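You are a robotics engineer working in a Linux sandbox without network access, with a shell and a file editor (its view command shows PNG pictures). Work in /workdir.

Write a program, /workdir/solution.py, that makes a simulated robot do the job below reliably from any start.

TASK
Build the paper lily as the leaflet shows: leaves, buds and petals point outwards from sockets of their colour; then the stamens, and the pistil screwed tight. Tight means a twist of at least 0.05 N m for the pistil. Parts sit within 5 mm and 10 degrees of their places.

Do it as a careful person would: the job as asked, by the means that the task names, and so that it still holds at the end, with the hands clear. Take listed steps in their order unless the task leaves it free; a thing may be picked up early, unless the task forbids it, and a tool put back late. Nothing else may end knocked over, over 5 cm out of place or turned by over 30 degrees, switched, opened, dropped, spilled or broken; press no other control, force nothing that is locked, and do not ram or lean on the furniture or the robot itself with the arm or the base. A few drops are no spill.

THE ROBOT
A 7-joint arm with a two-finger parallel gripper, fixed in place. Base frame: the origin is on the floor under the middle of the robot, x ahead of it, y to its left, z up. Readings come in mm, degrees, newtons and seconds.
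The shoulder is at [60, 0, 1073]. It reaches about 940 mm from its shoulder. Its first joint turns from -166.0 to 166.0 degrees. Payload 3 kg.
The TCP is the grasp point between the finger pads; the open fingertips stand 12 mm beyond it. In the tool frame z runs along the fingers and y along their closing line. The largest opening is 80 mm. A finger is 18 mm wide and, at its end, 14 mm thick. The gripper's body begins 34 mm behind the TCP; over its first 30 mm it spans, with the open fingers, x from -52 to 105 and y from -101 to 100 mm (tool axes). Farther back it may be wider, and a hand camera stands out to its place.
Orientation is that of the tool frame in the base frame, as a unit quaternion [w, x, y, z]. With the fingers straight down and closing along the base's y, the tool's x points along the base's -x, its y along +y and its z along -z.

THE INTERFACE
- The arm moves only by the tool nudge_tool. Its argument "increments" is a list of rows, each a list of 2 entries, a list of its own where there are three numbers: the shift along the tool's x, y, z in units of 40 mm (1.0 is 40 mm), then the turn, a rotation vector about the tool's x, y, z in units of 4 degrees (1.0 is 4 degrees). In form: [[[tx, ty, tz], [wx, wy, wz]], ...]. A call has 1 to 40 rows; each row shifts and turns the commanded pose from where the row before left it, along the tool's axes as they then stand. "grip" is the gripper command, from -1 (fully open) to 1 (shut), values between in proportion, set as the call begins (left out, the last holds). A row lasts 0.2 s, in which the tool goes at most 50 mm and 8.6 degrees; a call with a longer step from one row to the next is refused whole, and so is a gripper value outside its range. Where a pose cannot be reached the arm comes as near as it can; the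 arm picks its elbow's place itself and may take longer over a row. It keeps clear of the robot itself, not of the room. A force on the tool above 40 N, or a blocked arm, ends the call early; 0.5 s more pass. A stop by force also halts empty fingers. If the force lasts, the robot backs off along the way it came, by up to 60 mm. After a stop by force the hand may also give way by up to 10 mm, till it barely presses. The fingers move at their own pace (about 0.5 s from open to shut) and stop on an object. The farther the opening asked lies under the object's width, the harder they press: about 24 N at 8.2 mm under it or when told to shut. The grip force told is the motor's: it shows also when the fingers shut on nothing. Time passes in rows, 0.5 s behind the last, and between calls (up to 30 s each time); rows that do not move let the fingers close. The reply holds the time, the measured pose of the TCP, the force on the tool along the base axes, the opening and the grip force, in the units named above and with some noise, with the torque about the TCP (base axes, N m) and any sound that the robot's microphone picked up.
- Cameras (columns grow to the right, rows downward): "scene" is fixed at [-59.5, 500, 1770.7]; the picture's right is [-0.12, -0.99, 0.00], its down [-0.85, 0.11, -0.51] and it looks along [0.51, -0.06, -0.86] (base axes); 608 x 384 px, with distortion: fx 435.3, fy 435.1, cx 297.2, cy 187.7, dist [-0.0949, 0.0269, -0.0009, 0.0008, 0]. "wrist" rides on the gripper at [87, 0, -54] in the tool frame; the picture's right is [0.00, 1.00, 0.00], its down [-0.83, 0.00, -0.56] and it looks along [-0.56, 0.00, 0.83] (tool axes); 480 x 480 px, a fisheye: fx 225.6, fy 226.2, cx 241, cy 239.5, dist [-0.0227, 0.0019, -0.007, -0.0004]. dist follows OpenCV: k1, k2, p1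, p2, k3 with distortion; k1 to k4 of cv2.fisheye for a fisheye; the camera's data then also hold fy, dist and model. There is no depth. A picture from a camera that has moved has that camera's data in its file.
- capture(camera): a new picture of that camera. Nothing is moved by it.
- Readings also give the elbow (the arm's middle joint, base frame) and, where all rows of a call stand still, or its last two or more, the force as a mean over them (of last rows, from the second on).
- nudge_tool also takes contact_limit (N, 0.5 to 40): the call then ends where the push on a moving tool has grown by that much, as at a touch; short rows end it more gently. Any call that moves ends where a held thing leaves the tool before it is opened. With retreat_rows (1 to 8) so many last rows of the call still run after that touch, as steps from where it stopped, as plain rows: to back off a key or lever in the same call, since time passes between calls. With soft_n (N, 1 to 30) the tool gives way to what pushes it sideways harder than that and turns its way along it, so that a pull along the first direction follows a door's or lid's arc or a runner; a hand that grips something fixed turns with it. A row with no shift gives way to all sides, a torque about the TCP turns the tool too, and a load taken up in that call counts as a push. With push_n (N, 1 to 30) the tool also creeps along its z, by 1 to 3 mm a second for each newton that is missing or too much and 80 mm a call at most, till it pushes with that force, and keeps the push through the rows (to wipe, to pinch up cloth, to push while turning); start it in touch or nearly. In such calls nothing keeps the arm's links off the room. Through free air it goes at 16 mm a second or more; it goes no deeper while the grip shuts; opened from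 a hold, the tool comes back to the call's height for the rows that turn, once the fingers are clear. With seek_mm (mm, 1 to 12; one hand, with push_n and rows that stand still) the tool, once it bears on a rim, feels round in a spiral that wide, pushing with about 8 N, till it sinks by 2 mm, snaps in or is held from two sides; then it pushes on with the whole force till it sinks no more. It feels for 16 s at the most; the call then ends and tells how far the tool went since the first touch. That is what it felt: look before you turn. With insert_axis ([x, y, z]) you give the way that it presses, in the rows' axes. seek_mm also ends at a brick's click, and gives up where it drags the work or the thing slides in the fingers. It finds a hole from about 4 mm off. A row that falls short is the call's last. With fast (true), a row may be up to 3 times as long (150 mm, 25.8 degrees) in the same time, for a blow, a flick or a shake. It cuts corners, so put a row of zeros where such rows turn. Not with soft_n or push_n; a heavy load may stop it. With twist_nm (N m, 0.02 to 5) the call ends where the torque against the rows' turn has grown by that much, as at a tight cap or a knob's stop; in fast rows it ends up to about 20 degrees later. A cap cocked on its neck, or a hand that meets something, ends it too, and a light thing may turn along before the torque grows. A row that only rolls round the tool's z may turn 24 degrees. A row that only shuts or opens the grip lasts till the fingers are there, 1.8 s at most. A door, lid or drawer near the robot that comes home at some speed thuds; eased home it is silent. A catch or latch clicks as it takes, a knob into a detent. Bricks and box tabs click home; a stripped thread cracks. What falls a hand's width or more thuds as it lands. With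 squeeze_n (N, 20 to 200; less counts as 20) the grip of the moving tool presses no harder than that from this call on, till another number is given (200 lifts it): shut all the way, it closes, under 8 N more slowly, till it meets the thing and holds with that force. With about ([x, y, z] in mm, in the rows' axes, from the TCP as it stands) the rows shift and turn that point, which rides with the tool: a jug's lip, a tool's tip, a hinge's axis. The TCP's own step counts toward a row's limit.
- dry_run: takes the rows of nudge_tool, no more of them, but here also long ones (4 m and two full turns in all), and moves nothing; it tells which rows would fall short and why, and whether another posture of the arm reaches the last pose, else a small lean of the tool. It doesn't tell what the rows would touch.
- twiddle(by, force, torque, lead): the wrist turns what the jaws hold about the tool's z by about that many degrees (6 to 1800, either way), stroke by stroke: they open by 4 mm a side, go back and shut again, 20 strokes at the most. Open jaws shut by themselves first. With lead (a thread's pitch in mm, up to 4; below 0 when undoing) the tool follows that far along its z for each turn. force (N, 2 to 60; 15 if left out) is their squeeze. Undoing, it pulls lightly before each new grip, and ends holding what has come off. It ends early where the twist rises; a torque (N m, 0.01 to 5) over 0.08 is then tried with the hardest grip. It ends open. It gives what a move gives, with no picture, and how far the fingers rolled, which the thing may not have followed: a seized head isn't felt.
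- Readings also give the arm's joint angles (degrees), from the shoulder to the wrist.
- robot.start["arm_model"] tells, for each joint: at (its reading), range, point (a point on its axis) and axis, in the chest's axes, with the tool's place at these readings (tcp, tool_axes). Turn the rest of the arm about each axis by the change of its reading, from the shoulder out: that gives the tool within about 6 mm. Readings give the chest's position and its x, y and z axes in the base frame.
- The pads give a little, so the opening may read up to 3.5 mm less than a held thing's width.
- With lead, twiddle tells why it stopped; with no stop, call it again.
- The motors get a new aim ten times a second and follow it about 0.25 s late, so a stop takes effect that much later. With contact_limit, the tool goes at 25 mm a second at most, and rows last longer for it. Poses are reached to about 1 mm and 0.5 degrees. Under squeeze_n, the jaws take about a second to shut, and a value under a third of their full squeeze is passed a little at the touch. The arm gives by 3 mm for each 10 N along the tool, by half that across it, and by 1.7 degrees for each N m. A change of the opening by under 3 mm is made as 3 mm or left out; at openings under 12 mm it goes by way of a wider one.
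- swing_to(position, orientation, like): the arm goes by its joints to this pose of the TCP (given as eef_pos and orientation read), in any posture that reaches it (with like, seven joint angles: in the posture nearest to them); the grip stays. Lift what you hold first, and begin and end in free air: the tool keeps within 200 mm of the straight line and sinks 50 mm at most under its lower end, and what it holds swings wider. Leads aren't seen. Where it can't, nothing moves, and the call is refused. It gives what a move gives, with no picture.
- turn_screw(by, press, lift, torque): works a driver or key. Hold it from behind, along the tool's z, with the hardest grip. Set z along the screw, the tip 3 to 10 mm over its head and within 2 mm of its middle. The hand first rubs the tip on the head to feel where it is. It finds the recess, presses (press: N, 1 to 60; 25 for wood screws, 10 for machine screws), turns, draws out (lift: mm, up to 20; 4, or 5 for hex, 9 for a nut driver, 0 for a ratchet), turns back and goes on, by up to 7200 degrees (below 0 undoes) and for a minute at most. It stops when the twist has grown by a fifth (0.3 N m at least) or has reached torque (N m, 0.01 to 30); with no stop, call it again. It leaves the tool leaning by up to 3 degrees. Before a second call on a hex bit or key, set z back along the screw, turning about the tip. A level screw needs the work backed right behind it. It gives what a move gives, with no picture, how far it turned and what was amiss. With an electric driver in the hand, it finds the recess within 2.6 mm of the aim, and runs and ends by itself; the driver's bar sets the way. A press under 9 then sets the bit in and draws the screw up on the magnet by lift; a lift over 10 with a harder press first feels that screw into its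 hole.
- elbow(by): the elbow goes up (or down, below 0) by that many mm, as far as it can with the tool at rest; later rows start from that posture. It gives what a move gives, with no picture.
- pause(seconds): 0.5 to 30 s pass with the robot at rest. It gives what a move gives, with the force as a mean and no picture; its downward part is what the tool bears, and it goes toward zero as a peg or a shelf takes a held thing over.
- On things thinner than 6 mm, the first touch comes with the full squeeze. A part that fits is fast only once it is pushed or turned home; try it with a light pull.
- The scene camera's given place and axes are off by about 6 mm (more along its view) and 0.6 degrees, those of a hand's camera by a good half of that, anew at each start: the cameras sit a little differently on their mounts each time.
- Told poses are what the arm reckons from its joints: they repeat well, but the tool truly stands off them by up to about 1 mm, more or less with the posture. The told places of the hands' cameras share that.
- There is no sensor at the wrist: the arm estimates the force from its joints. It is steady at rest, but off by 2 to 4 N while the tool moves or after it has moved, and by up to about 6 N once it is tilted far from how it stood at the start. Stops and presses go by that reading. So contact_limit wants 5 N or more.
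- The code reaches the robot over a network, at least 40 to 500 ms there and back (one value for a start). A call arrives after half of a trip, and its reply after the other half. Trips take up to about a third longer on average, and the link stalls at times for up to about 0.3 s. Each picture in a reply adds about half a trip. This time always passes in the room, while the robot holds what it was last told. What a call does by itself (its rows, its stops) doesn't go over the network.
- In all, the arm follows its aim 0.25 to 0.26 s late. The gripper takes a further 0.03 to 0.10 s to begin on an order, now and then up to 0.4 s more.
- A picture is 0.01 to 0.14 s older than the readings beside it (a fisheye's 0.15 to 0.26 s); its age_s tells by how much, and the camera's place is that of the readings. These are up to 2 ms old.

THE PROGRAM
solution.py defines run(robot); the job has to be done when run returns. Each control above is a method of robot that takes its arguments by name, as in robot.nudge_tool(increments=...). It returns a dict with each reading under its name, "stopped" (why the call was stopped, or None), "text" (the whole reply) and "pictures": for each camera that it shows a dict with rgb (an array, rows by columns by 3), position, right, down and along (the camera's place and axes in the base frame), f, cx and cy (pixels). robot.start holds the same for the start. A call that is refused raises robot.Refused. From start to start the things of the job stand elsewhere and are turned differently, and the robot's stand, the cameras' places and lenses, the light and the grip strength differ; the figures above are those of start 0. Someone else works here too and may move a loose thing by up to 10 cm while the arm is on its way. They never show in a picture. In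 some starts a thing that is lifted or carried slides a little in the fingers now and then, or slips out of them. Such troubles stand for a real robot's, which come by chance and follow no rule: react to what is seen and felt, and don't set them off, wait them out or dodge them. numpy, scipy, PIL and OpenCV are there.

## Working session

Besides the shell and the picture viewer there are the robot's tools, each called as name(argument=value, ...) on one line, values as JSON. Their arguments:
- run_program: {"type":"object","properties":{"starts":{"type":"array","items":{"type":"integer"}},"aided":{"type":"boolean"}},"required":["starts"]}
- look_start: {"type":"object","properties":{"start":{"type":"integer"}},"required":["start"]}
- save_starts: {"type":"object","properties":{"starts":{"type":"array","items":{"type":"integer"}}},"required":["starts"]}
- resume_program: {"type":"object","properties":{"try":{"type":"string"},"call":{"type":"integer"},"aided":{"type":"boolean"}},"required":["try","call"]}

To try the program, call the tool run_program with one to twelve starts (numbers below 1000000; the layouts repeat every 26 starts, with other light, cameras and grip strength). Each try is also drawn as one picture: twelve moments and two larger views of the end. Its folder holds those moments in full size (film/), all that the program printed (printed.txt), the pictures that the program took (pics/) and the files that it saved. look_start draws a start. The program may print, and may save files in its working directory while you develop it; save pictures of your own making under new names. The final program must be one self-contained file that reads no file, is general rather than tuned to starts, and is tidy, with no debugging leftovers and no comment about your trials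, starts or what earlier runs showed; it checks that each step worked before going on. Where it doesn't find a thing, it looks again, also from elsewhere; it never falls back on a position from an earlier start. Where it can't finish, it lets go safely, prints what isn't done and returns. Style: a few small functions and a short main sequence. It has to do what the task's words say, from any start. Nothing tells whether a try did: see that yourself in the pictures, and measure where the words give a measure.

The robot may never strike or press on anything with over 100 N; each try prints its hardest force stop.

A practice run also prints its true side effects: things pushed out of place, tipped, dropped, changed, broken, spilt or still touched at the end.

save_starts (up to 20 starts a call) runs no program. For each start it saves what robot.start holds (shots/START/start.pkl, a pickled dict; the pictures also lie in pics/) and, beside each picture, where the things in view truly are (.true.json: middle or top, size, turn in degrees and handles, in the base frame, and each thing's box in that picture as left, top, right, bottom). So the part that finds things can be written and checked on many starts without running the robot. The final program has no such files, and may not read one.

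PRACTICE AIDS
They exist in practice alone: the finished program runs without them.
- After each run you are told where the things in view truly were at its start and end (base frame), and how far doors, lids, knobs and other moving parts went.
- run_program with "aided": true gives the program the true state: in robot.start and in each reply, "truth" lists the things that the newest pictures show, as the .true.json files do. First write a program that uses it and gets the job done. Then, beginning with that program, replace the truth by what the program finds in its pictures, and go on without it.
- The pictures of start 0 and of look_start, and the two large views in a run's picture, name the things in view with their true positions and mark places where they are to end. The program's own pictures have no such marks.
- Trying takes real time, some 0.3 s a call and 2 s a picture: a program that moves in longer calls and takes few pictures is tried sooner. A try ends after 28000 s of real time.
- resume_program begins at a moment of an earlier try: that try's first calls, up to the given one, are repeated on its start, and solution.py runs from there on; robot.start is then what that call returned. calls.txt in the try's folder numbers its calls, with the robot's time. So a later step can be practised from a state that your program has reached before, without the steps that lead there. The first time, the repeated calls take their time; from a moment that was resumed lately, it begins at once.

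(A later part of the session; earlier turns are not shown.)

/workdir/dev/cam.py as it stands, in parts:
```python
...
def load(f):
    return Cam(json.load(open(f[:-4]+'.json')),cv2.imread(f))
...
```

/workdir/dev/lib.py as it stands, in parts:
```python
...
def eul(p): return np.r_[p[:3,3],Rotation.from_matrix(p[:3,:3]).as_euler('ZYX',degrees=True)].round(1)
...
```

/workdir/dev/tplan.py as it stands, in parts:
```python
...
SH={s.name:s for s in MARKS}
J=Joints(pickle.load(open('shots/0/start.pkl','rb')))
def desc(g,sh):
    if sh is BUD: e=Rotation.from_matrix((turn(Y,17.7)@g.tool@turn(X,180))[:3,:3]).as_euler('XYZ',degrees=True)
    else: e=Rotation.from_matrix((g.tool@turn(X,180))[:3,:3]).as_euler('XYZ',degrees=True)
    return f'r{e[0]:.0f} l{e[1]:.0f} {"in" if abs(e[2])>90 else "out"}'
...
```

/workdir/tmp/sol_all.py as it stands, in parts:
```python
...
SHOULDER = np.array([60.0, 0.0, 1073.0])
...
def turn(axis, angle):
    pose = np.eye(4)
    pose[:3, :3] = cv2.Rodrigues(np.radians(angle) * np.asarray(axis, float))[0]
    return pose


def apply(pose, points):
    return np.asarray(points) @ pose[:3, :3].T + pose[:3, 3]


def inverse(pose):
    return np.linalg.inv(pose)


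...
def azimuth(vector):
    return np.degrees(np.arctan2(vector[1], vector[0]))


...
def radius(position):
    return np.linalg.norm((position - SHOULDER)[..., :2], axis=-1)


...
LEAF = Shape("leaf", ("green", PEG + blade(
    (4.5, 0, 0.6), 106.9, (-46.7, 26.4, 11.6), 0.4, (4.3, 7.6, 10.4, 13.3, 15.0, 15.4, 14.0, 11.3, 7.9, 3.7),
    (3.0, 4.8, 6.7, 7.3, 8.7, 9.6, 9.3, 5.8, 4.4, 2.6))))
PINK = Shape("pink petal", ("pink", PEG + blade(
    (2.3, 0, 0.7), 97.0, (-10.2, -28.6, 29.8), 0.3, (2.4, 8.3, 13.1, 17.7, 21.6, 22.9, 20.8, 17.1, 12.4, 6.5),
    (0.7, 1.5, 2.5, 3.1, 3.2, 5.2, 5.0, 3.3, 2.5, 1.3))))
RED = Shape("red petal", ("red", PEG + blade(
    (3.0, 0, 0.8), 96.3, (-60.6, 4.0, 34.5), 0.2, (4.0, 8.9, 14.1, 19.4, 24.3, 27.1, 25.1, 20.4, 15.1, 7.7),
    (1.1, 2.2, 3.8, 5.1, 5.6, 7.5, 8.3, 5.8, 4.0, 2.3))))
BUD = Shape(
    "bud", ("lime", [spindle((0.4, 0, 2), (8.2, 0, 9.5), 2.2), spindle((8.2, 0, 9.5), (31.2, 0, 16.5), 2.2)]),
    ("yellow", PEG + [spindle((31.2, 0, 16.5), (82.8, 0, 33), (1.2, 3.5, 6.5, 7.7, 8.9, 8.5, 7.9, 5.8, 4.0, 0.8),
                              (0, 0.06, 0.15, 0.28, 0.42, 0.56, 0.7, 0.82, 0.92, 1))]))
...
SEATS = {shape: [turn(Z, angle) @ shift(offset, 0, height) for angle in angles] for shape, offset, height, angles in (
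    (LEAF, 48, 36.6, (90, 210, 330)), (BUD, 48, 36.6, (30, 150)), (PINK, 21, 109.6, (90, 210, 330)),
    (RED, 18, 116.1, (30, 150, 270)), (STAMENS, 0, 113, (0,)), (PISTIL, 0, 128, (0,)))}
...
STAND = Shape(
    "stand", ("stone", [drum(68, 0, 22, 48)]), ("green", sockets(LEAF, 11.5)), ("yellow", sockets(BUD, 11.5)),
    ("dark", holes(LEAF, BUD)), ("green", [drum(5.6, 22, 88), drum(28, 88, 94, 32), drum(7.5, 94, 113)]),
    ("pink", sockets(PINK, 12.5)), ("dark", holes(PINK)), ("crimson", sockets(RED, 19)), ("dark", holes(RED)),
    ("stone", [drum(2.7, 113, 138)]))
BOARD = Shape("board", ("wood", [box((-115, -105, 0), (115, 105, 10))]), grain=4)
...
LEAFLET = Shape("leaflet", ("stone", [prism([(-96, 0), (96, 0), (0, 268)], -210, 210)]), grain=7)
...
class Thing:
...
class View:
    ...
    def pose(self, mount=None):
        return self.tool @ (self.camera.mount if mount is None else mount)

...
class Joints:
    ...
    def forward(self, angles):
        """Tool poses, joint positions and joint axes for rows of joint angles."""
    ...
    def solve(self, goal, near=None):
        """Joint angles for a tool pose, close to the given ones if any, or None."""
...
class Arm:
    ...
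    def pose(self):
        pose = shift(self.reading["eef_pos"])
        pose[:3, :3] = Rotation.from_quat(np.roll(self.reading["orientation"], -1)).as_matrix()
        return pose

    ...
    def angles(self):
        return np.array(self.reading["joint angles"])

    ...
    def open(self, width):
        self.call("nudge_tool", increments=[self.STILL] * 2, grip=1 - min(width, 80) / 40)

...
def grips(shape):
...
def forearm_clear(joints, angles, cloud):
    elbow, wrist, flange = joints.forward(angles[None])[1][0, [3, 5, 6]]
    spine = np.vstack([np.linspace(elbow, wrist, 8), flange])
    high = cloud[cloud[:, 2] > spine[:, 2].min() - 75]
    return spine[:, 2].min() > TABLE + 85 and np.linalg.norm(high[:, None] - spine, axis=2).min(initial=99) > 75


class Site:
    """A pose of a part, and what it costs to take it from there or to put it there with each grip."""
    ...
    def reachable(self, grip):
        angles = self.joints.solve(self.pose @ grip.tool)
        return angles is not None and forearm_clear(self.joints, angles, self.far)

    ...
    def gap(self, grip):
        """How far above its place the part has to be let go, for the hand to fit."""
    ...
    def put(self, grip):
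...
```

```bash
cd /workdir && cat src/p3_arm.py src/p4_plan.py dev/lib.py dev/tplan.py dev/tfind.py dev/c1.py py
```

```text
# ---------------------------------------------------------------- the arm

class Joints:
    """The arm's kinematics, to tell beforehand what it can reach and how it gets there."""

    def __init__(self, start):
        model, chest = start["arm_model"], np.array(start["chest position"])
        self.zero = np.array(model["at"])
        self.low, self.high = (np.array(model["range"]) + [5, -5]).T
        self.low[3] = 36
        self.points = model["point"] + chest
        self.axes = np.array([unit(axis) for axis in model["axis"]])
        self.tool = shift(model["tcp"] + chest)
        self.tool[:3, :3] = np.transpose(model["tool_axes"])

    def forward(self, angles):
        """Tool poses, joint positions and joint axes for rows of joint angles."""
        poses = np.tile(np.eye(4), (len(angles), 1, 1))
        points, axes = [], []
        for point, axis, angle in zip(self.points, self.axes, np.radians(angles - self.zero).T):
            points.append(poses[:, :3, :3] @ point + poses[:, :3, 3])
            axes.append(poses[:, :3, :3] @ axis)
            cross, angle = np.cross(np.eye(3), axis), angle[:, None, None]
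            spin = np.eye(3) + np.sin(angle) * cross + (1 - np.cos(angle)) * cross @ cross
            poses[:, :3, :3] = poses[:, :3, :3] @ spin
            poses[:, :3, 3] = points[-1] - poses[:, :3, :3] @ point
        return poses @ self.tool, np.stack(points, 1), np.stack(axes, 1)

    def solve(self, goal, near=None):
        """Joint angles for a tool pose, close to the given ones if any, or None."""
        if stretch(goal) > 720:
            return None
        side = azimuth(goal[:3, 3] - SHOULDER)
        seeds = [[side, 25, 0, 100, wrist, 60, roll] for wrist in (-50, 0, 50) for roll in (-170, -45, 80)]
        angles = np.array(seeds if near is None else [near], float)
        for step in range(45):
            poses, points, axes = self.forward(angles)
            spin = Rotation.from_matrix(goal[:3, :3] @ poses[:, :3, :3].transpose(0, 2, 1))
            error = np.hstack([(goal[:3, 3] - poses[:, :3, 3]) / 300, spin.as_rotvec()])[..., None]
            good = np.linalg.norm(error, axis=(1, 2)) < 0.003
            if good.any() and (step >= 20 or near is not None):
                angles = angles[good]
                return angles[np.argmin(abs(angles[:, 2]) + 0.3 * abs(angles[:, 4]) + 0.1 * abs(angles[:, 6] + 45))]
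            slopes = np.concatenate([np.cross(axes, poses[:, None, :3, 3] - points) / 300, axes], 2)
            back = slopes @ np.linalg.inv(slopes.transpose(0, 2, 1) @ slopes + 1e-3 * np.eye(6))
            relax = -np.radians(angles * np.eye(7)[2])[..., None] * (0.2 if step < 15 and near is None else 0)
            change = np.degrees(back @ (error - slopes.transpose(0, 2, 1) @ relax) + relax)[..., 0]
            change /= np.maximum(1, abs(change).max(1, keepdims=True) / 25)
            angles = np.clip(angles + change, self.low, self.high)
        return None


def stretch(tool):
    """The least distance from the shoulder to the wrist for a tool pose; the arm spans 719 mm."""
    shoulder = apply(inverse(tool), SHOULDER) + 210 * Z
    return np.hypot(np.hypot(*shoulder[:2]) - 88, shoulder[2])


class Arm:
    """The robot's controls in terms of poses."""
    STILL = [[0, 0, 0], [0, 0, 0]]

    def __init__(self, robot):
        self.robot, self.reading = robot, robot.start
        self.joints = Joints(robot.start)
        self.aim = self.pose
        self.mount = np.eye(4)

    @property
    def pose(self):
        pose = shift(self.reading["eef_pos"])
        pose[:3, :3] = Rotation.from_quat(np.roll(self.reading["orientation"], -1)).as_matrix()
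        return pose

    @property
    def angles(self):
        return np.array(self.reading["joint angles"])

    @property
    def opening(self):
        return self.reading["opening"]

    def call(self, control, **arguments):
        try:
            self.reading = getattr(self.robot, control)(**arguments)
        except self.robot.Refused as refusal:
            raise Trouble(str(refusal)) from None
        return self.reading["stopped"]

    def glide(self, goal, step=45.0, rest=1, **options):
        """Moves the tool in a straight line. Returns why it stopped short, or None."""
        twist = difference(self.aim, goal)
        distance, angle = apart(self.aim, goal)
        count = int(max(distance / step, angle / min(8, step))) + 1
        rows = []
        for row in range(count):
            axes = twisted(self.aim, twist * row / count)[:3, :3]
            rows.append([(twist[:3] @ axes / count / 40).tolist(), (twist[3:] @ axes / count / 4).tolist()])
        rows += [self.STILL] * rest
        for first in range(0, len(rows), 40):
            stopped = self.call("nudge_tool", increments=rows[first:first + 40], **options)
            if stopped:
                self.aim = self.pose
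                return stopped
        self.aim = goal
        return None

    def settle(self, goal, step=15.0):
        """Moves to a pose and takes out most of what the arm falls short by."""
        stopped = self.glide(goal, step, rest=2)
        for _ in range(2):
            error = difference(self.pose, goal)
            if stopped or np.linalg.norm(error[:3]) < 0.55:
                break
            self.aim = twisted(goal, -0.75 * error)
            stopped = self.glide(goal, rest=2)
        return stopped

    def swing(self, goal, angles):
        orientation = np.roll(Rotation.from_matrix(goal[:3, :3]).as_quat(), 1)
        stopped = self.call("swing_to", position=goal[:3, 3].tolist(), orientation=orientation.tolist(),
                            like=angles.tolist())
        self.aim = self.pose if stopped else goal
        return stopped

    def open(self, width):
        self.call("nudge_tool", increments=[self.STILL] * 2, grip=1 - min(width, 80) / 40)

    def shut(self, force):
        stopped = self.call("nudge_tool", increments=[self.STILL] * 2, grip=1, squeeze_n=force)
        if stopped:
            self.aim = self.pose
        return stopped

    def look(self):
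        self.call("nudge_tool", increments=[self.STILL])
        self.shot = self.robot.capture(camera="wrist")
        return View(self.shot["pictures"]["wrist"], self)



# ---------------------------------------------------------------- grips

@dataclass(eq=False)
class Grip:
    """The tool's pose in a part's frame, the width between the pads, and how poor a choice it is."""
    tool: np.ndarray
    width: float
    cost: float


def collar_grips(shape):
    """Pinches of the collar with a corner of the pads, which leave the blade untouched."""
    sheet = shape.skin[(shape.skin[:, 0] > 2) & (abs(shape.skin[:, :2]).max(1) > 4.4)]
    rolls = [(0, 10.4)] + [(side * roll, 9.2) for roll in (8, 14, 18, 22, 40, 60, 75, 90, 110) for side in (1, -1)]
    for (roll, depth), lean, side in product([(0, 9.2), (180, 9.2)] + rolls, range(-48, 49, 6), (0, 180)):
        axes = turn(X, roll) @ turn(Y, lean) @ turn(Z, side) @ turn(X, 180)
        pinched = np.vstack(PEG if 50 < abs(roll) < 130 else PEG[1:]) @ axes[:3, :3]
        middle, width = (pinched.max(0) + pinched.min(0)) / 2, np.ptp(pinched[:, 1])
        outward = 1 if side == 0 else -1
        x, y, z = (sheet @ axes[:3, :3] - middle * Y).T
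        offset = max(0, 10.4 - np.min(outward * x[(abs(y) > width / 2 - 0.5) & (z + depth < 13.4)], initial=99))
        if offset < 8.6:
            cost = abs(roll) / 10 + 2 * (depth - 9.2) + max(0, offset - 7) + abs(lean) / 40
            yield Grip(axes @ shift(-outward * offset, middle[1], -depth), width, cost)


@lru_cache
def grips(shape):
    down = turn(X, 180)
    if shape is BUD:
        head = shift(52.5, 0, 23.3) @ turn(Y, -17.7)
        found = [Grip(head @ turn(X, spin) @ turn(Y, lean) @ turn(Z, side) @ down @ shift(0, 0, -depth), 17.6,
                      abs(lean) / 20 + depth / 2)
                 for spin, (lean, depth), side in product(
                     range(0, 360, 10), ((0, 6), (-15, 7.5), (15, 7.5), (-30, 9), (30, 9), (-45, 10.5), (45, 10.5)), (0, 180))]
    elif shape in (STAMENS, PISTIL):
        height, depth, width = (49.7, 8, 46) if shape is STAMENS else (60.6, 6, 15.8)
        found = [Grip(shift(0, 0, height) @ turn(Z, yaw) @ turn(Y, lean) @ down @ shift(0, 0, -depth), width, abs(lean) / 10)
                 for yaw, lean in product(range(30, 390, 60), range(-90, 91, 10))]
    else:
        found = collar_grips(shape)
    return sorted(found, key=lambda grip: grip.cost)


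# ---------------------------------------------------------------- room for the hand

@lru_cache
def hand(opening):
    """The hand's blocks as (corners, bounding planes, distance to keep)."""
    blocks = [(corners, 1.0) for corners in fingers(opening)] + [(corners, 3.5) for corners in PALM]
    return [(corners, np.unique(ConvexHull(corners).equations.round(5), axis=0), keep) for corners, keep in blocks]


def slack(tool, opening, cloud, enough=15.0):
    """How much more room than it needs the hand has to the table and to a cloud of points."""
    blocks = hand(round(opening, 1))
    least = min([enough] + [(corners @ tool[2, :3]).min() + tool[2, 3] - TABLE - keep for corners, _, keep in blocks])
    if least < -1.5:
        return least
    x, y, z = local = tool[:3, :3].T @ (cloud - tool[:3, 3]).T
    for corners, planes, keep in blocks:
        low, high = corners.min(0) - least - keep, corners.max(0) + least + keep
        near = local[:, (z > low[2]) & (z < high[2]) & (x > low[0]) & (x < high[0]) & (y > low[1]) & (y < high[1])]
        if near.size:
            least = min(least, (planes[:, :3] @ near + planes[:, 3:]).max(0).min() - keep)
    return least


def thinned(cloud, grain):
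    return cloud[np.unique(np.floor(cloud / grain) @ (1, 1e3, 1e6), return_index=True)[1]]


def forearm_clear(joints, angles, cloud):
    elbow, wrist, flange = joints.forward(angles[None])[1][0, [3, 5, 6]]
    spine = np.vstack([np.linspace(elbow, wrist, 8), flange])
    high = cloud[cloud[:, 2] > spine[:, 2].min() - 75]
    return spine[:, 2].min() > TABLE + 85 and np.linalg.norm(high[:, None] - spine, axis=2).min(initial=99) > 75


class Site:
    """A pose of a part, and what it costs to take it from there or to put it there with each grip."""
    ROOM, RELEASE = 14, 5  # how much wider than the part the fingers open to take it and to let it go

    def __init__(self, shape, pose, cloud, joints, base=None):
        self.shape, self.pose, self.joints, self.base = shape, pose, joints, base
        distance = np.linalg.norm(cloud - apply(pose, grips(shape)[0].tool[:3, 3]), axis=1)
        self.far = thinned(cloud[distance < 500], 12)
        self.others = np.vstack([cloud[distance < 50], thinned(cloud[(distance >= 50) & (distance < 300)], 4)])
        self.all = np.vstack([self.others, apply(pose, shape.skin)])
        self.take, self.put, self.reachable = map(lru_cache(None), (self.take, self.put, self.reachable))

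    def strain(self, grip):
        return max(0, stretch(self.pose @ grip.tool) - 690) / 10

    def reachable(self, grip):
        angles = self.joints.solve(self.pose @ grip.tool)
        return angles is not None and forearm_clear(self.joints, angles, self.far)

    def take(self, grip):
        tool = self.pose @ grip.tool
        if tool[2, 2] > -0.5 or self.strain(grip) > 2.5:
            return np.inf
        room = slack(tool, grip.width + self.ROOM, self.all, 3)
        if room < 0 or slack(tool, grip.width, self.others, 0) < -0.5 or any(
                slack(tool @ shift(0, 0, -back), grip.width + self.ROOM, self.all, 0) < 0 for back in (12, 30)):
            return np.inf
        return (3 - room) / 2 + self.strain(grip) + 2 * (1 + tool[2, 2])

    def gap(self, grip):
        """How far above its place the part has to be let go, for the hand to fit."""
        most = 1.5 if self.shape in (STAMENS, PISTIL) else 6.5 if self.base else 20
        lowest = -0.8 if self.base else 0

        def fits(height, back=0):
            tool = shift(0, 0, height) @ self.pose @ grip.tool @ shift(0, 0, -back)
            return slack(tool, grip.width + self.RELEASE, self.others, lowest) >= lowest
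        if not (fits(most) and fits(most, 15) and fits(most, 35) and fits(most + 12) and fits(most + 35)):
            return np.inf
        low, high = -0.5, most
        while high - low > 0.3:
            low, high = (low, (low + high) / 2) if fits((low + high) / 2) else ((low + high) / 2, high)
        return max(high, 0)

    def put(self, grip):
        tool = self.pose @ grip.tool
        covers_peg = self.base and self.shape in (LEAF, PINK, RED) and abs(grip.tool[1, 1]) < 0.7
        if tool[2, 2] > 0.35 or self.strain(grip) > 2 or covers_peg or (self.base and grip.tool[2, 2] > 0.35):
            return np.inf
        gap = self.gap(grip)
        return gap / 4 + 1.5 * max(0, gap - 5) * bool(self.base) + self.strain(grip)


@dataclass
class Move:
    cost: float
    grip: Grip
    target: Site


def best_move(source, targets, barred=()):
    """The best way to bring a part from one site to any of some others, or None."""
    moves = [Move(grip.cost + source.take(grip) + target.put(grip), grip, target)
             for grip in grips(source.shape) if source.take(grip) < np.inf and grip not in barred for target in targets]
    for move in sorted(moves, key=lambda move: move.cost)[:60]:
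        if move.cost < np.inf and source.reachable(move.grip) and move.target.reachable(move.grip):
            return move
    return None
import sys,pickle,time,glob,os
src=''.join(open(f).read() for f in sorted(glob.glob('/workdir/src/p*.py')))
open('/workdir/tmp/sol_all.py','w').write(src)
exec(compile(src,'/workdir/tmp/sol_all.py','exec'))
from mont import mont
np.set_printoptions(linewidth=200,precision=2,suppress=True)
def eul(p): return np.r_[p[:3,3],Rotation.from_matrix(p[:3,:3]).as_euler('ZYX',degrees=True)].round(1)
def ypr(pos,*a):
    p=shift(pos); p[:3,:3]=Rotation.from_euler('ZYX',a,degrees=True).as_matrix(); return p
def tool_of(r):
    p=shift(r['eef_pos']); p[:3,:3]=Rotation.from_quat(np.roll(r['orientation'],-1)).as_matrix(); return p
def loadn(n,cal=True):
    d=pickle.load(open(f'/workdir/data/s{n}.pkl','rb')); cam=Camera(d['start']['pictures']['wrist'],tool_of(d['start']))
    mk=lambda:[View(cam,v['pic']['rgb'],v['tool'],v['opening']) for v in d['views']]
    if cal: calibrate(cam,mk()[1:4])
    truth={}
    for v in d['views']:
        for t in v['truth']: truth[(t['name'],tuple(np.round(np.array(t['centre'])[:2])))]=t
    return cam,mk(),list(truth.values())
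def draw(view,items,size=300,pad=14,box=None):
    px=[view.camera.pixels(apply(inverse(view.pose())@p,view.camera.outline(s,inverse(view.pose())@p)[0])) for s,p in items]
    x=np.vstack(px); b=px[0] if box is None else np.array(box); b=np.clip(b,0,480); m=(b.min(0)+b.max(0))/2; K=size/((b.max(0)-b.min(0)).max()+pad)
    im=view.image*(.6+.4*view.visible[...,None])
    im=cv2.warpAffine(np.uint8(im.clip(0,255))[...,::-1].copy(),np.array([[K,0,size/2-K*m[0]],[0,K,size/2-K*m[1]]]),(size,size),flags=cv2.INTER_CUBIC)
    for u in (x-m)*K+size/2: cv2.circle(im,(int(round(u[0])),int(round(u[1]))),1 if K>3 else 0,(255,0,0),-1)
    return im
from lib import *
SH={s.name:s for s in MARKS}
J=Joints(pickle.load(open('shots/0/start.pkl','rb')))
def desc(g,sh):
    if sh is BUD: e=Rotation.from_matrix((turn(Y,17.7)@g.tool@turn(X,180))[:3,:3]).as_euler('XYZ',degrees=True)
    else: e=Rotation.from_matrix((g.tool@turn(X,180))[:3,:3]).as_euler('XYZ',degrees=True)
    return f'r{e[0]:.0f} l{e[1]:.0f} {"in" if abs(e[2])>90 else "out"}'
if __name__=='__main__':
  for n in [int(a) for a in sys.argv[1:]]:
    t0=time.time(); P,lf,bs,st,top,H=pickle.load(open(f'data/f{n}.pkl','rb'))
    parts=[Thing(SH[a],p) for a,p in P]; fix=[Thing(LEAFLET,lf),Thing(STAND,st)]+[Thing(BOARD,b) for b in bs]+[Thing(HOLDER,h) for h,q in H if q>.27]
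    txt=''
    for sh in SEATS:
        seats=[st@s for s in SEATS[sh]]; txt+=f' |{sh.name[:3]}'
        for p in [p for p in parts if p.shape is sh]:
            cloud=np.vstack([t.skin for t in fix+parts if t is not p]); src=Site(sh,p.pose,cloud,J)
            tg=[Site(sh,s@turn(Z,a),cloud,J,fix[1]) for s in seats for a in (range(0,360,60) if sh in(STAMENS,PISTIL) else [0])]
            m=best_move(src,tg)
            if m: txt+=f' [{desc(m.grip,sh)} g{m.target.gap(m.grip):.1f}]'; k=int(np.argmin([apart(s,m.target.pose)[0] for s in seats]))
            else: k=0; txt+=' T' if any(src.take(g)<np.inf and src.reachable(g) for g in grips(sh)) else ' D'
            p.pose=seats.pop(k)@(turn(Y,4) if sh in(LEAF,PINK,RED,BUD) else np.eye(4))
    print(n,round(time.time()-t0),txt,flush=True)
from lib import *
for n in [int(a) for a in sys.argv[1:]]:
    cam,V,T=loadn(n); V=V[:10]
    top,lf,bs=find_furniture(V); area=footprint(FLOOR_PLAN[top],30)&~footprint(lf.skin,5)
    for v in V: v.blot(v.visible,[LEAFLET.skin],lf.pose)
    st,q=find_stand(V,top&area); area&=~footprint(apply(st,STAND.corners),0)
    for v in V: v.blot(v.unexplained,STAND.pieces,st)
    P=[p for sh in MARKS for p in find_parts(sh,len(SEATS[sh]),V,area)]
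    H=[find_holders(V,b) for b in bs]
    print(n,len(P),round(q,2),*[' '.join(f'({x:.0f},{y:.0f} {q:.1f} {c:.2f})' for h,q,c in hs for x,y,_ in [apply(inverse(b.pose),h.pose[:3,3])])+' |' for hs,b in zip(H,bs)],flush=True)
    pickle.dump(([(p.shape.name,p.pose) for p in P],lf.pose,[b.pose for b in bs],st,top,[(h.pose,q) for hs in H for h,q,c in hs]),open(f'data/f{n}.pkl','wb'))
class View:
    def __init__(s, pic, arm): s.pic = pic; s.tool = arm.pose; s.opening = arm.opening; s.truth = arm.shot.get('truth')
def run(robot):
    import pickle
    arm = Arm(robot); out = []
    def go(g):
        q = arm.joints.solve(g)
        if q is None: print('no ik'); return
        arm.swing(g, q); v = arm.look(); out.append(dict(pic=v.pic, tool=v.tool, opening=v.opening, truth=v.truth))
    arm.glide(placed(arm.aim, np.r_[arm.aim[:2, 3], 1070]))
    for r, azs in ((510, (100, 73, 45, 17, -10)), (720, (-8, 18, 45, 72, 98))):
        for az in azs: go(placed(downward(az - 8, 25), SHOULDER + r * heading(az) - 13 * Z))
    S = np.array([t for o in out for t in o['truth'] if 'stand' in t['name']][0]['centre']); az = azimuth(S - SHOULDER)
    for a in (-20, -100, -180, -265):
        R = downward(az + a, 0); go(placed(R, np.r_[S[:2], 935] - 10 * heading(az + a)))
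    pickle.dump(dict(views=out, start={k: v for k, v in robot.start.items()}), open('survey.pkl', 'wb'))
#!/bin/bash
cd /workdir; PYTHONPATH=$PYTHONPATH:/workdir/dev OMP_NUM_THREADS=1 OPENBLAS_NUM_THREADS=1 exec python3 "$@"
```

View /workdir/start0/pics/000_scene.png

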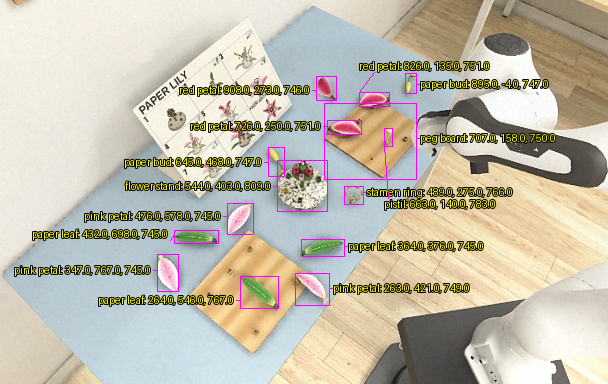

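```bash
cd /workdir && cat > tmp/t1.py <<'E'
from tplan import *
P,lf,bs,st,top,H=pickle.load(open('data/f0.pkl','rb'))
parts=[Thing(SH[a],p) for a,p in P]; fix=[Thing(LEAFLET,lf),Thing(STAND,st)]
cloud=np.vstack([t.skin for t in fix])
print(eul(st),eul(lf))
for s in SEATS[LEAF]:
    S=Site(LEAF,st@s,cloud,J,fix[1])
    for g in grips(LEAF):
        if S.put(g)<np.inf:
            a=J.solve(S.pose@g.tool)
            if a is None: print(desc(g,LEAF),'noik'); continue
            pts=J.forward(a[None])[1][0]
            print(desc(g,LEAF),a.round(),pts[[3,5,6]].round().tolist(),forearm_clear(J,a,S.far)); break
E
./py tmp/t1.py; ls runs; ls runs/018 runs/018/* | head -30
```

```text
[544.9 404.3 739.6 -44.9   0.    0. ] [772. 610. 740.  45.   0.   0.]
r0 l18 in [41. 55. -0. 75. -1. 69. -4.] [[292.0, 198.0, 1189.0], [558.0, 426.0, 1011.0], [598.0, 457.0, 882.0]] False
r0 l18 in [ 45.  35.  -2. 117. -38.  23. -86.] [[236.0, 174.0, 1286.0], [423.0, 346.0, 986.0], [472.0, 423.0, 882.0]] False
r0 l18 in [ 37.  36.  -2. 113.  39.  30.  76.] [[264.0, 149.0, 1279.0], [485.0, 297.0, 990.0], [565.0, 332.0, 882.0]] False
002_start1
003_start0
004_start10
005_start10
006_start10
007_start3
008_start3
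009_start10
010_start10
011_start10
012_start10
013_start10
014_start10
015_start0
015_start10
015_start5
015_start6
016_start1
017_start1
018_start0
018_start10
018_start11
018_start12
018_start2
018_start3
018_start4
018_start5
018_start6
018_start7
018_start8
018_start9ls: cannot access 'runs/018': No such file or directory
ls: cannot access 'runs/018/*': No such file or directory
```

```bash
cd /workdir && python3 - <<'E'
import re
s=open('src/p4_plan.py').read()
s=s.replace('''    elbow, wrist, flange = joints.forward(angles[None])[1][0, [3, 5, 6]]
    spine = np.vstack([np.linspace(elbow, wrist, 8), flange])
''','''    spine = np.linspace(*joints.forward(angles[None])[1][0, [3, 5]], 8)
''')
s=s.replace("(8, 14, 18, 22, 40, 60, 75, 90, 110)","(8, 14, 18, 22, 26, 30, 40, 60, 75, 90, 110)")
open('src/p4_plan.py','w').write(s)
E
(./py dev/tplan.py 0 1 2 3 4 5 6 > tmp/a.txt &  ./py dev/tplan.py 7 8 9 10 11 12 > tmp/b.txt; wait); cat tmp/a.txt tmp/b.txt
cat > tmp/t2.py <<'E'
from tplan import *
for n in range(13):
    P,lf,bs,st,top,H=pickle.load(open(f'data/f{n}.pkl','rb'))
    print(n,'stand r%d'%radius(st[:3,3]),'yaw%d'%((eul(st)[3]-azimuth(st[:3,3]-SHOULDER))%360),'lf',apply(inverse(lf),st[:3,3])[:2].round(),' '.join(f'{a[:2]}:r{radius(p[:3,3]):.0f},d{np.linalg.norm(apply(p,SH[a].middle)[:2]-st[:2,3]):.0f},z{p[2,3]-740:.0f},p{eul(p)[4]:.0f},r{eul(p)[5]:.0f}' for a,p in P))
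E
./py tmp/t2.py
```

```text
0 5  |lea [r8 l18 in g0.0] [r8 l18 in g0.0] T |bud D T |pin [r0 l18 in g5.4] T [r0 l18 in g5.4] |red [r-0 l0 out g0.8] [r-8 l0 out g3.4] D |sta [r-5 l9 out g0.0] |pis [r-0 l0 out g0.0]
1 6  |lea [r8 l18 in g0.0] [r8 l18 in g0.0] D |bud D T |pin [r0 l18 in g5.4] [r0 l0 in g5.4] T |red [r-0 l0 out g0.8] [r-0 l0 out g0.8] T |sta [r-0 l0 out g0.0] |pis [r-0 l0 out g0.0]
2 5  |lea [r0 l18 in g2.1] [r0 l18 in g2.3] [r0 l18 in g2.3] |bud T D |pin [r-0 l18 out g5.4] [r0 l18 in g5.4] [r0 l0 in g5.4] |red [r-0 l0 out g0.8] D T |sta [r-0 l0 out g0.0] |pis [r-0 l0 out g0.0]
3 4  |lea [r8 l18 in g0.0] [r8 l18 in g0.0] T |bud T T |pin [r-0 l18 out g5.4] [r0 l18 in g5.4] T |red T T T |sta [r0 l0 in g0.0] |pis [r-0 l0 out g0.0]
4 5  |lea [r0 l18 in g2.3] [r-8 l18 in g0.0] [r0 l18 in g2.3] |bud D [r-60 l30 out g2.8] |pin [r-0 l18 out g5.4] [r-0 l6 out g6.3] T |red [r0 l6 in g0.6] D D |sta [r-0 l-0 out g0.0] |pis [r-0 l0 out g0.0]
5 4  |lea [r-8 l18 in g0.0] [r8 l18 in g0.0] [r8 l18 in g0.0] |bud D D |pin [r-0 l18 out g5.4] [r0 l18 in g5.4] T |red T D T |sta [r-0 l0 out g0.0] |pis [r-0 l0 out g0.0]
6 6  |lea [r8 l18 in g0.0] [r-8 l18 in g0.0] [r8 l18 in g0.0] |bud T D |pin T [r0 l18 in g5.4] [r0 l18 in g5.4] |red [r0 l0 in g0.8] T T |sta [r-0 l0 out g0.0] |pis [r-0 l0 out g0.0]
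7 5  |lea T [r-8 l18 in g0.0] T |bud T T |pin [r0 l18 in g5.4] T T |red [r-0 l-18 out g4.8] D D |sta [r-0 l0 out g0.0] |pis [r-0 l0 out g0.0]
8 4  |lea D [r-40 l12 out g5.6] D |bud T T |pin T [r-0 l18 out g5.4] [r0 l18 in g5.4] |red T T T |sta [r-0 l0 out g0.0] |pis [r-0 l0 out g0.0]
9 4  |lea [r8 l18 in g0.0] [r8 l18 in g0.0] [r-14 l18 in g0.0] |bud T T |pin D [r0 l18 in g5.4] T |red [r0 l6 in g0.6] D T |sta [r-0 l0 out g0.0] |pis [r-0 l-0 out g0.0]
10 5  |lea [r8 l18 in g0.0] T [r0 l18 in g3.4] |bud T [r20 l0 out g0.0] |pin [r0 l18 in g5.4] [r0 l18 in g5.4] D |red [r-14 l6 out g5.4] D T |sta [r-0 l0 out g0.0] |pis [r-0 l0 out g0.0]
11 5  |lea [r8 l18 in g0.0] [r8 l18 in g0.0] [r8 l18 in g0.0] |bud T D |pin [r0 l18 in g5.4] [r0 l18 in g5.4] [r0 l12 in g5.8] |red T T T |sta [r-0 l0 out g0.0] |pis [r-0 l0 out g0.0]
12 5  |lea [r8 l18 in g0.0] [r-8 l18 in g0.0] [r8 l18 in g0.0] |bud D [r-20 l0 out g0.0] |pin [r0 l18 in g5.4] [r0 l12 in g5.8] T |red D T T |sta [r-0 l0 out g0.0] |pis [r-0 l0 out g0.0]
0 stand r631 yaw275 lf [-306.   15.] re:r780,d389,z15,p20,r-2 re:r743,d239,z13,p19,r1 re:r848,d383,z8,p17,r-44 pi:r851,d415,z15,p21,r-0 pi:r426,d281,z12,p13,r31 pi:r712,d188,z13,p20,r-1 le:r537,d318,z23,p3,r1 le:r519,d184,z11,p17,r-0 le:r743,d314,z13,p16,r1 bu:r711,d121,z4,p-1,r78 bu:r874,d533,z4,p-8,r91 pi:r620,d289,z7,p0,r1 st:r510,d139,z-1,p-1,r-1
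1 stand r465 yaw5 lf [-358.  -19.] re:r548,d298,z26,p4,r2 re:r576,d369,z25,p4,r1 re:r570,d213,z11,p22,r-42 pi:r820,d474,z16,p15,r1 pi:r670,d161,z14,p19,r0 pi:r445,d168,z16,p16,r2 le:r716,d418,z15,p13,r-1 le:r712,d248,z14,p17,r-1 le:r907,d458,z14,p17,r-3 bu:r516,d405,z14,p-3,r109 bu:r544,d548,z4,p-4,r82 pi:r439,d266,z10,p-1,r1 st:r771,d480,z1,p-1,r-1
2 stand r640 yaw13 lf [-230.  -49.] re:r803,d332,z15,p14,r-13 re:r889,d300,z11,p19,r-43 re:r504,d236,z10,p21,r42 pi:r823,d511,z15,p20,r-3 pi:r616,d253,z13,p20,r-1 pi:r349,d297,z12,p20,r-1 le:r637,d571,z13,p17,r0 le:r671,d414,z13,p13,r1 le:r502,d167,z12,p16,r0 bu:r711,d436,z3,p-7,r90 bu:r515,d381,z-8,p9,r6 pi:r572,d276,z7,p-1,r0 st:r450,d196,z-2,p-0,r-0
3 stand r615 yaw196 lf [-319.   60.] re:r814,d477,z11,p21,r-43 re:r800,d301,z9,p19,r-52 re:r457,d152,z12,p19,r-43 pi:r514,d194,z15,p20,r2 pi:r744,d255,z14,p20,r1 pi:r698,d150,z14,p20,r1 le:r538,d503,z15,p17,r-0 le:r397,d330,z15,p12,r-0 le:r792,d308,z13,p18,r1 bu:r675,d162,z14,p3,r94 bu:r731,d472,z14,p11,r72 pi:r635,d329,z8,p-0,r0 st:r781,d168,z-1,p0,r1
4 stand r670 yaw86 lf [-273.  -20.] re:r840,d409,z15,p20,r2 re:r791,d200,z13,p20,r-43 re:r507,d198,z7,p15,r-53 pi:r492,d227,z13,p19,r0 pi:r676,d268,z15,p19,r-2 pi:r520,d147,z13,p19,r-3 le:r734,d189,z15,p18,r2 le:r710,d525,z15,p17,r-0 le:r379,d330,z12,p16,r3 bu:r513,d334,z4,p-8,r94 bu:r665,d110,z4,p5,r62 pi:r643,d336,z8,p-1,r-1 st:r773,d519,z0,p-1,r-1
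5 stand r563 yaw215 lf [-270.  142.] re:r448,d212,z11,p21,r42 re:r595,d156,z11,p19,r-42 re:r765,d500,z13,p29,r-44 pi:r760,d455,z13,p19,r-2 pi:r517,d153,z13,p19,r0 pi:r377,d446,z9,p3,r-55 le:r451,d161,z12,p17,r-0 le:r367,d240,z11,p15,r-0 le:r582,d516,z13,p17,r1 bu:r791,d449,z5,p-10,r100 bu:r449,d227,z6,p10,r56 pi:r571,d289,z8,p-2,r-1 st:r667,d337,z8,p0,r-1
6 stand r554 yaw175 lf [-302.  108.] re:r675,d410,z25,p4,r-0 re:r742,d192,z10,p20,r-43 re:r756,d408,z12,p21,r-43 pi:r770,d435,z13,p20,r-2 pi:r765,d321,z13,p20,r-1 pi:r613,d232,z13,p20,r-1 le:r426,d128,z13,p17,r-1 le:r545,d428,z13,p17,r-0 le:r330,d318,z13,p13,r1 bu:r666,d484,z14,p9,r79 bu:r489,d157,z2,p9,r50 pi:r533,d365,z8,p-1,r0 st:r452,d306,z7,p1,r1
7 stand r726 yaw105 lf [-235.   -8.] re:r746,d210,z25,p4,r-0 re:r859,d402,z12,p20,r-43 re:r572,d154,z11,p19,r-44 pi:r486,d288,z14,p20,r1 pi:r767,d413,z13,p20,r0 pi:r460,d470,z13,p21,r2 le:r754,d333,z13,p17,r-0 le:r598,d147,z15,p17,r-1 le:r779,d589,z14,p17,r1 bu:r729,d392,z15,p10,r81 bu:r607,d324,z4,p-4,r86 pi:r646,d267,z8,p-0,r0 st:r640,d384,z-0,p0,r-0
8 stand r528 yaw270 lf [-310.  -12.] re:r392,d288,z11,p20,r-42 re:r664,d158,z11,p21,r-43 re:r696,d329,z9,p21,r-42 pi:r646,d151,z13,p19,r1 pi:r696,d300,z15,p20,r2 pi:r679,d503,z16,p15,r2 le:r428,d120,z11,p17,r-3 le:r572,d258,z9,p6,r48 le:r367,d269,z3,p-8,r80 bu:r747,d484,z3,p-1,r77 bu:r507,d455,z-3,p-25,r-124 pi:r506,d307,z7,p-1,r-0 st:r766,d415,z-1,p-1,r1
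9 stand r739 yaw85 lf [-205.  -13.] re:r815,d333,z14,p20,r1 re:r871,d573,z10,p19,r-42 re:r714,d573,z9,p12,r-58 pi:r919,d337,z15,p21,r1 pi:r652,d265,z26,p6,r2 pi:r440,d336,z15,p14,r-30 le:r566,d214,z13,p16,r-0 le:r640,d186,z12,p16,r-1 le:r434,d309,z14,p17,r2 bu:r582,d392,z16,p-2,r108 bu:r714,d161,z6,p1,r79 pi:r645,d399,z8,p0,r0 st:r623,d479,z-0,p0,r2
10 stand r667 yaw29 lf [-247.  -98.] re:r686,d194,z13,p13,r0 re:r837,d351,z10,p19,r-43 re:r491,d236,z8,p20,r-43 pi:r482,d423,z17,p17,r5 pi:r436,d292,z12,p19,r-1 pi:r928,d446,z13,p20,r2 le:r586,d188,z12,p17,r0 le:r528,d136,z14,p17,r-0 le:r763,d528,z15,p17,r-2 bu:r757,d495,z4,p1,r74 bu:r551,d367,z20,p2,r-4 pi:r546,d331,z7,p-1,r-0 st:r428,d240,z-3,p1,r-0
11 stand r647 yaw192 lf [-231. -162.] re:r785,d257,z11,p19,r-43 re:r546,d392,z10,p21,r-43 re:r436,d169,z8,p19,r-42 pi:r799,d389,z13,p20,r1 pi:r745,d512,z13,p19,r-2 pi:r600,d160,z13,p20,r-1 le:r682,d241,z13,p17,r0 le:r427,d285,z13,p17,r-1 le:r572,d492,z12,p12,r1 bu:r914,d496,z2,p-6,r89 bu:r755,d544,z3,p-4,r86 pi:r576,d315,z7,p-0,r-0 st:r629,d275,z7,p0,r-1
12 stand r507 yaw113 lf [-299.  -97.] re:r395,d151,z15,p19,r-47 re:r655,d236,z10,p18,r-45 re:r749,d372,z11,p21,r-50 pi:r428,d339,z16,p19,r-0 pi:r604,d260,z16,p21,r-1 pi:r793,d497,z14,p20,r-1 le:r436,d188,z17,p17,r-0 le:r584,d449,z16,p13,r0 le:r491,d250,z16,p12,r0 bu:r498,d400,z12,p-4,r96 bu:r402,d297,z-5,p3,r11 pi:r504,d270,z10,p-0,r-0 st:r579,d374,z10,p1,r0
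```

```bash
cd /workdir && cat > tmp/t3.py <<'E'
from tplan import *
for n in [int(a) for a in sys.argv[1:]]:
    P,lf,bs,st,top,H=pickle.load(open(f'data/f{n}.pkl','rb'))
    fix=[Thing(LEAFLET,lf),Thing(STAND,st)]+[Thing(BOARD,b) for b in bs]
    txt=''
    for sh in (LEAF,BUD,PINK,RED):
        ms=[Thing(sh,st@s@turn(Y,4)) for s in SEATS[sh]]; txt+=f' |{sh.name[:3]}'
        for m,s in zip(ms,SEATS[sh]):
            S=Site(sh,st@s,np.vstack([t.skin for t in fix+ms if t is not m]),J,fix[1])
            gs=sorted([g for g in grips(sh) if S.put(g)<np.inf],key=lambda g:g.cost+S.put(g)); ok=[g for g in gs[:40] if S.reachable(g)]
            txt+=f' {len(ok)}/{len(gs)}'+(f'({desc(ok[0],sh)} {S.gap(ok[0]):.1f})' if ok else '')
        fix+=ms
    print(n,txt,flush=True)
E
(./py tmp/t3.py 0 1 2 3 4 5 6 > tmp/a.txt &  ./py tmp/t3.py 7 8 9 10 11 12 > tmp/b.txt; wait); cat tmp/a.txt tmp/b.txt
```

```text
0  |lea 40/61(r8 l18 in 0.0) 40/104(r8 l18 in 0.0) 40/112(r8 l18 in 0.0) |bud 40/50(r-0 l0 out 0.0) 37/54(r-0 l0 out 0.0) |pin 26/26(r-0 l18 out 5.4) 26/26(r-0 l18 out 5.4) 26/26(r-0 l18 out 5.4) |red 40/78(r-0 l0 out 0.8) 37/78(r-0 l0 out 0.8) 40/76(r-0 l0 out 0.8)
1  |lea 40/112(r8 l18 in 0.0) 38/104(r8 l18 in 0.0) 40/116(r8 l18 in 0.0) |bud 37/76(r-0 l0 out 0.0) 40/76(r-0 l0 out 0.0) |pin 22/26(r0 l18 in 5.4) 23/26(r-0 l18 out 5.4) 26/26(r-0 l18 out 5.4) |red 30/78(r0 l0 in 0.8) 40/76(r-0 l0 out 0.8) 40/78(r-0 l0 out 0.8)
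2  |lea 40/105(r0 l18 in 2.3) 40/104(r0 l18 in 2.1) 40/51(r0 l18 in 2.3) |bud 15/15(r-0 l0 out 0.0) 40/76(r-0 l0 out 0.0) |pin 26/26(r-0 l18 out 5.4) 23/26(r-0 l18 out 5.4) 26/26(r-0 l18 out 5.4) |red 26/76(r0 l0 in 0.8) 40/76(r-0 l0 out 0.8) 40/78(r-0 l0 out 0.8)
3  |lea 40/107(r8 l18 in 0.0) 36/84(r8 l18 in 0.0) 40/111(r8 l18 in 0.0) |bud 37/77(r-0 l0 out 0.0) 40/43(r-0 l0 out 0.0) |pin 26/26(r-0 l18 out 5.4) 13/26(r0 l18 in 5.4) 26/26(r-0 l18 out 5.4) |red 30/76(r-0 l0 out 0.8) 40/76(r-0 l0 out 0.8) 40/76(r-0 l0 out 0.8)
4  |lea 40/108(r0 l18 in 2.3) 40/62(r0 l18 in 2.3) 38/66(r0 l18 in 2.3) |bud 40/72(r-0 l0 out 0.0) 37/77(r-0 l0 out 0.0) |pin 26/26(r-0 l18 out 5.4) 26/26(r-0 l18 out 5.4) 14/26(r0 l18 in 5.4) |red 40/76(r-0 l0 out 0.8) 35/78(r-0 l0 out 0.8) 40/78(r-0 l0 out 0.8)
5  |lea 40/108(r8 l18 in 0.0) 37/92(r8 l18 in 0.0) 40/111(r8 l18 in 0.0) |bud 38/72(r-0 l0 out 0.0) 37/37(r-0 l0 out 0.0) |pin 26/26(r-0 l18 out 5.4) 22/26(r0 l18 in 5.4) 26/26(r-0 l18 out 5.4) |red 38/78(r-0 l0 out 0.8) 40/78(r-0 l0 out 0.8) 40/74(r-0 l0 out 0.8)
6  |lea 40/109(r8 l18 in 0.0) 39/98(r8 l18 in 0.0) 40/110(r8 l18 in 0.0) |bud 40/76(r-0 l0 out 0.0) 40/66(r-0 l0 out 0.0) |pin 26/26(r-0 l18 out 5.4) 26/26(r-0 l18 out 5.4) 26/26(r-0 l18 out 5.4) |red 38/78(r-0 l0 out 0.8) 40/78(r-0 l0 out 0.8) 40/78(r-0 l0 out 0.8)
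7  |lea 40/103(r8 l18 in 0.0) 15/15(r18 l18 in 0.0) 35/60(r0 l24 in 0.0) |bud 40/74(r-0 l0 out 0.0) 40/52(r-0 l0 out 0.0) |pin 26/26(r-0 l18 out 5.4) 14/14(r-0 l12 out 5.8) 24/26(r-0 l18 out 5.4) |red 40/78(r-0 l0 out 0.8) 40/78(r-0 l0 out 0.8) 40/56(r-0 l0 out 0.8)
8  |lea 40/104(r8 l18 in 0.0) 40/104(r8 l18 in 0.0) 40/110(r8 l18 in 0.0) |bud 40/71(r-0 l0 out 0.0) 39/69(r-0 l0 out 0.0) |pin 26/26(r-0 l18 out 5.4) 26/26(r-0 l18 out 5.4) 26/26(r-0 l18 out 5.4) |red 40/78(r-0 l0 out 0.8) 33/78(r-0 l0 out 0.8) 40/76(r-0 l0 out 0.8)
9  |lea 40/111(r8 l18 in 0.0) 40/41(r8 l18 in 0.0) 25/25(r-14 l18 in 0.0) |bud 38/57(r-0 l0 out 0.0) 38/69(r-0 l0 out 0.0) |pin 26/26(r-0 l18 out 5.4) 18/18(r0 l18 in 5.4) 7/14(r0 l12 in 5.8) |red 40/78(r-0 l0 out 0.8) 31/78(r-0 l0 out 0.8) 40/50(r-0 l0 out 0.8)
10  |lea 40/110(r8 l18 in 0.0) 40/104(r8 l18 in 0.0) 25/25(r8 l18 in 0.0) |bud 37/48(r-0 l0 out 0.0) 40/76(r-0 l0 out 0.0) |pin 26/26(r-0 l18 out 5.4) 26/26(r-0 l18 out 5.4) 18/18(r-0 l18 out 5.4) |red 33/78(r-0 l0 out 0.8) 40/78(r-0 l0 out 0.8) 40/76(r-0 l0 out 0.8)
11  |lea 40/94(r8 l18 in 0.0) 39/59(r8 l18 in 0.0) 40/111(r8 l18 in 0.0) |bud 36/72(r-0 l0 out 0.0) 27/27(r-0 l0 out 0.0) |pin 26/26(r-0 l18 out 5.4) 13/26(r0 l18 in 5.4) 26/26(r-0 l18 out 5.4) |red 29/76(r-0 l0 out 0.8) 40/78(r-0 l0 out 0.8) 40/78(r-0 l0 out 0.8)
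12  |lea 36/111(r8 l18 in 0.0) 40/100(r8 l18 in 0.0) 40/116(r8 l18 in 0.0) |bud 40/76(r-0 l0 out 0.0) 39/70(r-0 l0 out 0.0) |pin 26/26(r-0 l18 out 5.4) 26/26(r-0 l18 out 5.4) 22/26(r0 l18 in 5.4) |red 40/74(r-0 l0 out 0.8) 39/78(r-0 l0 out 0.8) 37/76(r-0 l0 out 0.8)
```

```bash
cd /workdir && cat > tmp/t4.py <<'E'
from tplan import *
for n in range(0,13,2):
    P,lf,bs,st,top,H=pickle.load(open(f'data/f{n}.pkl','rb'))
    d=pickle.load(open(f'/workdir/data/s{n}.pkl','rb')); T={t['name']:t for v in d['views'] for t in v['truth']}
    p=[p for a,p in P if a.startswith('stam')][0]
    if n==0: print(T['stamen ring'],T['flower stand'])
    g=lambda t:[v for k,v in t.items() if k.startswith('turn') or k.startswith('yaw')]
    print(n,eul(p)[3],g(T['stamen ring']),eul(st)[3],g(T['flower stand']))
for sh in (LEAF,PINK,RED,BUD):
    h=ConvexHull(sh.corners); out=[]
    for com in (sh.middle,):
        for s,e in zip(h.simplices,h.equations):
            a,b,c=sh.corners[s]; q=com-(e[:3]@com+e[3])*e[:3]
            w=np.linalg.lstsq(np.c_[b-a,c-a],q-a,rcond=None)[0]
            if w.min()>-0.02 and w.sum()<1.02:
                up=-e[:3]; out.append((round(np.degrees(np.arctan2(up[1],up[2]))),round(-np.degrees(np.arcsin(up[0]))),round(-e[3],1),round(-(e[:3]@com+e[3]),1)))
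    print(sh.name,sh.middle,sorted(set(out)))
E
./py tmp/t4.py 2>&1 | sed 's/np.float64//g'; ls pics tmp | head -60
```

```text
{'name': 'stamen ring', 'centre': [489.0, 275.0, 766.0], 'size': [47.0, 46.0, 52.0], 'yaw': 25.0, 'tilt': 0, 'foot_top_z': [740.0, 792.0]} {'name': 'flower stand', 'centre': [544.0, 403.0, 809.0], 'size': [136.0, 136.0, 138.0], 'yaw': -45.0, 'tilt': 0, 'foot_top_z': [740.0, 878.0]}
0 -155.8 [25.0] -44.9 [-45.0]
2 112.5 [53.0] 40.4 [41.0]
4 5.0 [125.0] 116.8 [117.0]
6 7.0 [7.0] -147.0 [-147.0]
8 -7.0 [-127.0] -44.7 [-45.0]
10 -121.3 [-122.0] 70.3 [70.0]
12 41.5 [-78.0] 154.1 [153.0]
leaf [46.56 -0.2  13.27] [(-60, 8, (9.8), (9.7)), (-55, 11, (10.8), (9.7)), (0, 17, (14.2), (13.6)), (55, 11, (10.8), (9.4)), (60, 8, (9.8), (9.3)), (180, -18, (5.5), (7.1))]
pink petal [41.57  0.06 15.7 ] [(-43, 16, (12.5), (12.3)), (-41, 16, (12.7), (12.3)), (0, 21, (14.1), (14.2)), (41, 16, (12.7), (12.3)), (43, 16, (12.5), (12.3)), (180, -22, (4.5), (5.7))]
red petal [40.59  0.25 21.96] [(-49, 17, (11.7), (13.5)), (-45, 19, (12.2), (13.4)), (0, 25, (13.9), (16.8)), (45, 19, (12.2), (13.8)), (49, 17, (11.7), (13.8)), (180, -32, (4.9), (8.0))]
bud [38.92  0.17 17.05] [(-162, -24, (6.9), (8.2)), (-146, -23, (6.3), (8.2)), (-131, -18, (6.4), (8.0)), (-102, -9, (5.4), (7.6)), (-90, -5, (4.6), (7.6)), (-83, -1, (4.7), (7.6)), (-15, 27, (14.0), (10.9)), (0, 27, (13.7), (11.0)), (18, 27, (14.0), (11.0)), (83, -1, (4.7), (7.9)), (90, -5, (4.6), (7.9)), (104, -9, (5.6), (8.0)), (133, -19, (6.4), (8.2)), (146, -23, (6.3), (8.4)), (165, -25, (7.0), (8.3))]
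pics:

tmp:
M.pkl
a.png
a.txt
b.png
b.txt
ba003.npy
ba004.npy
c.png
m1.png
sol_all.py
t.py
t1.py
t2.py
t3.py
t4.py
```

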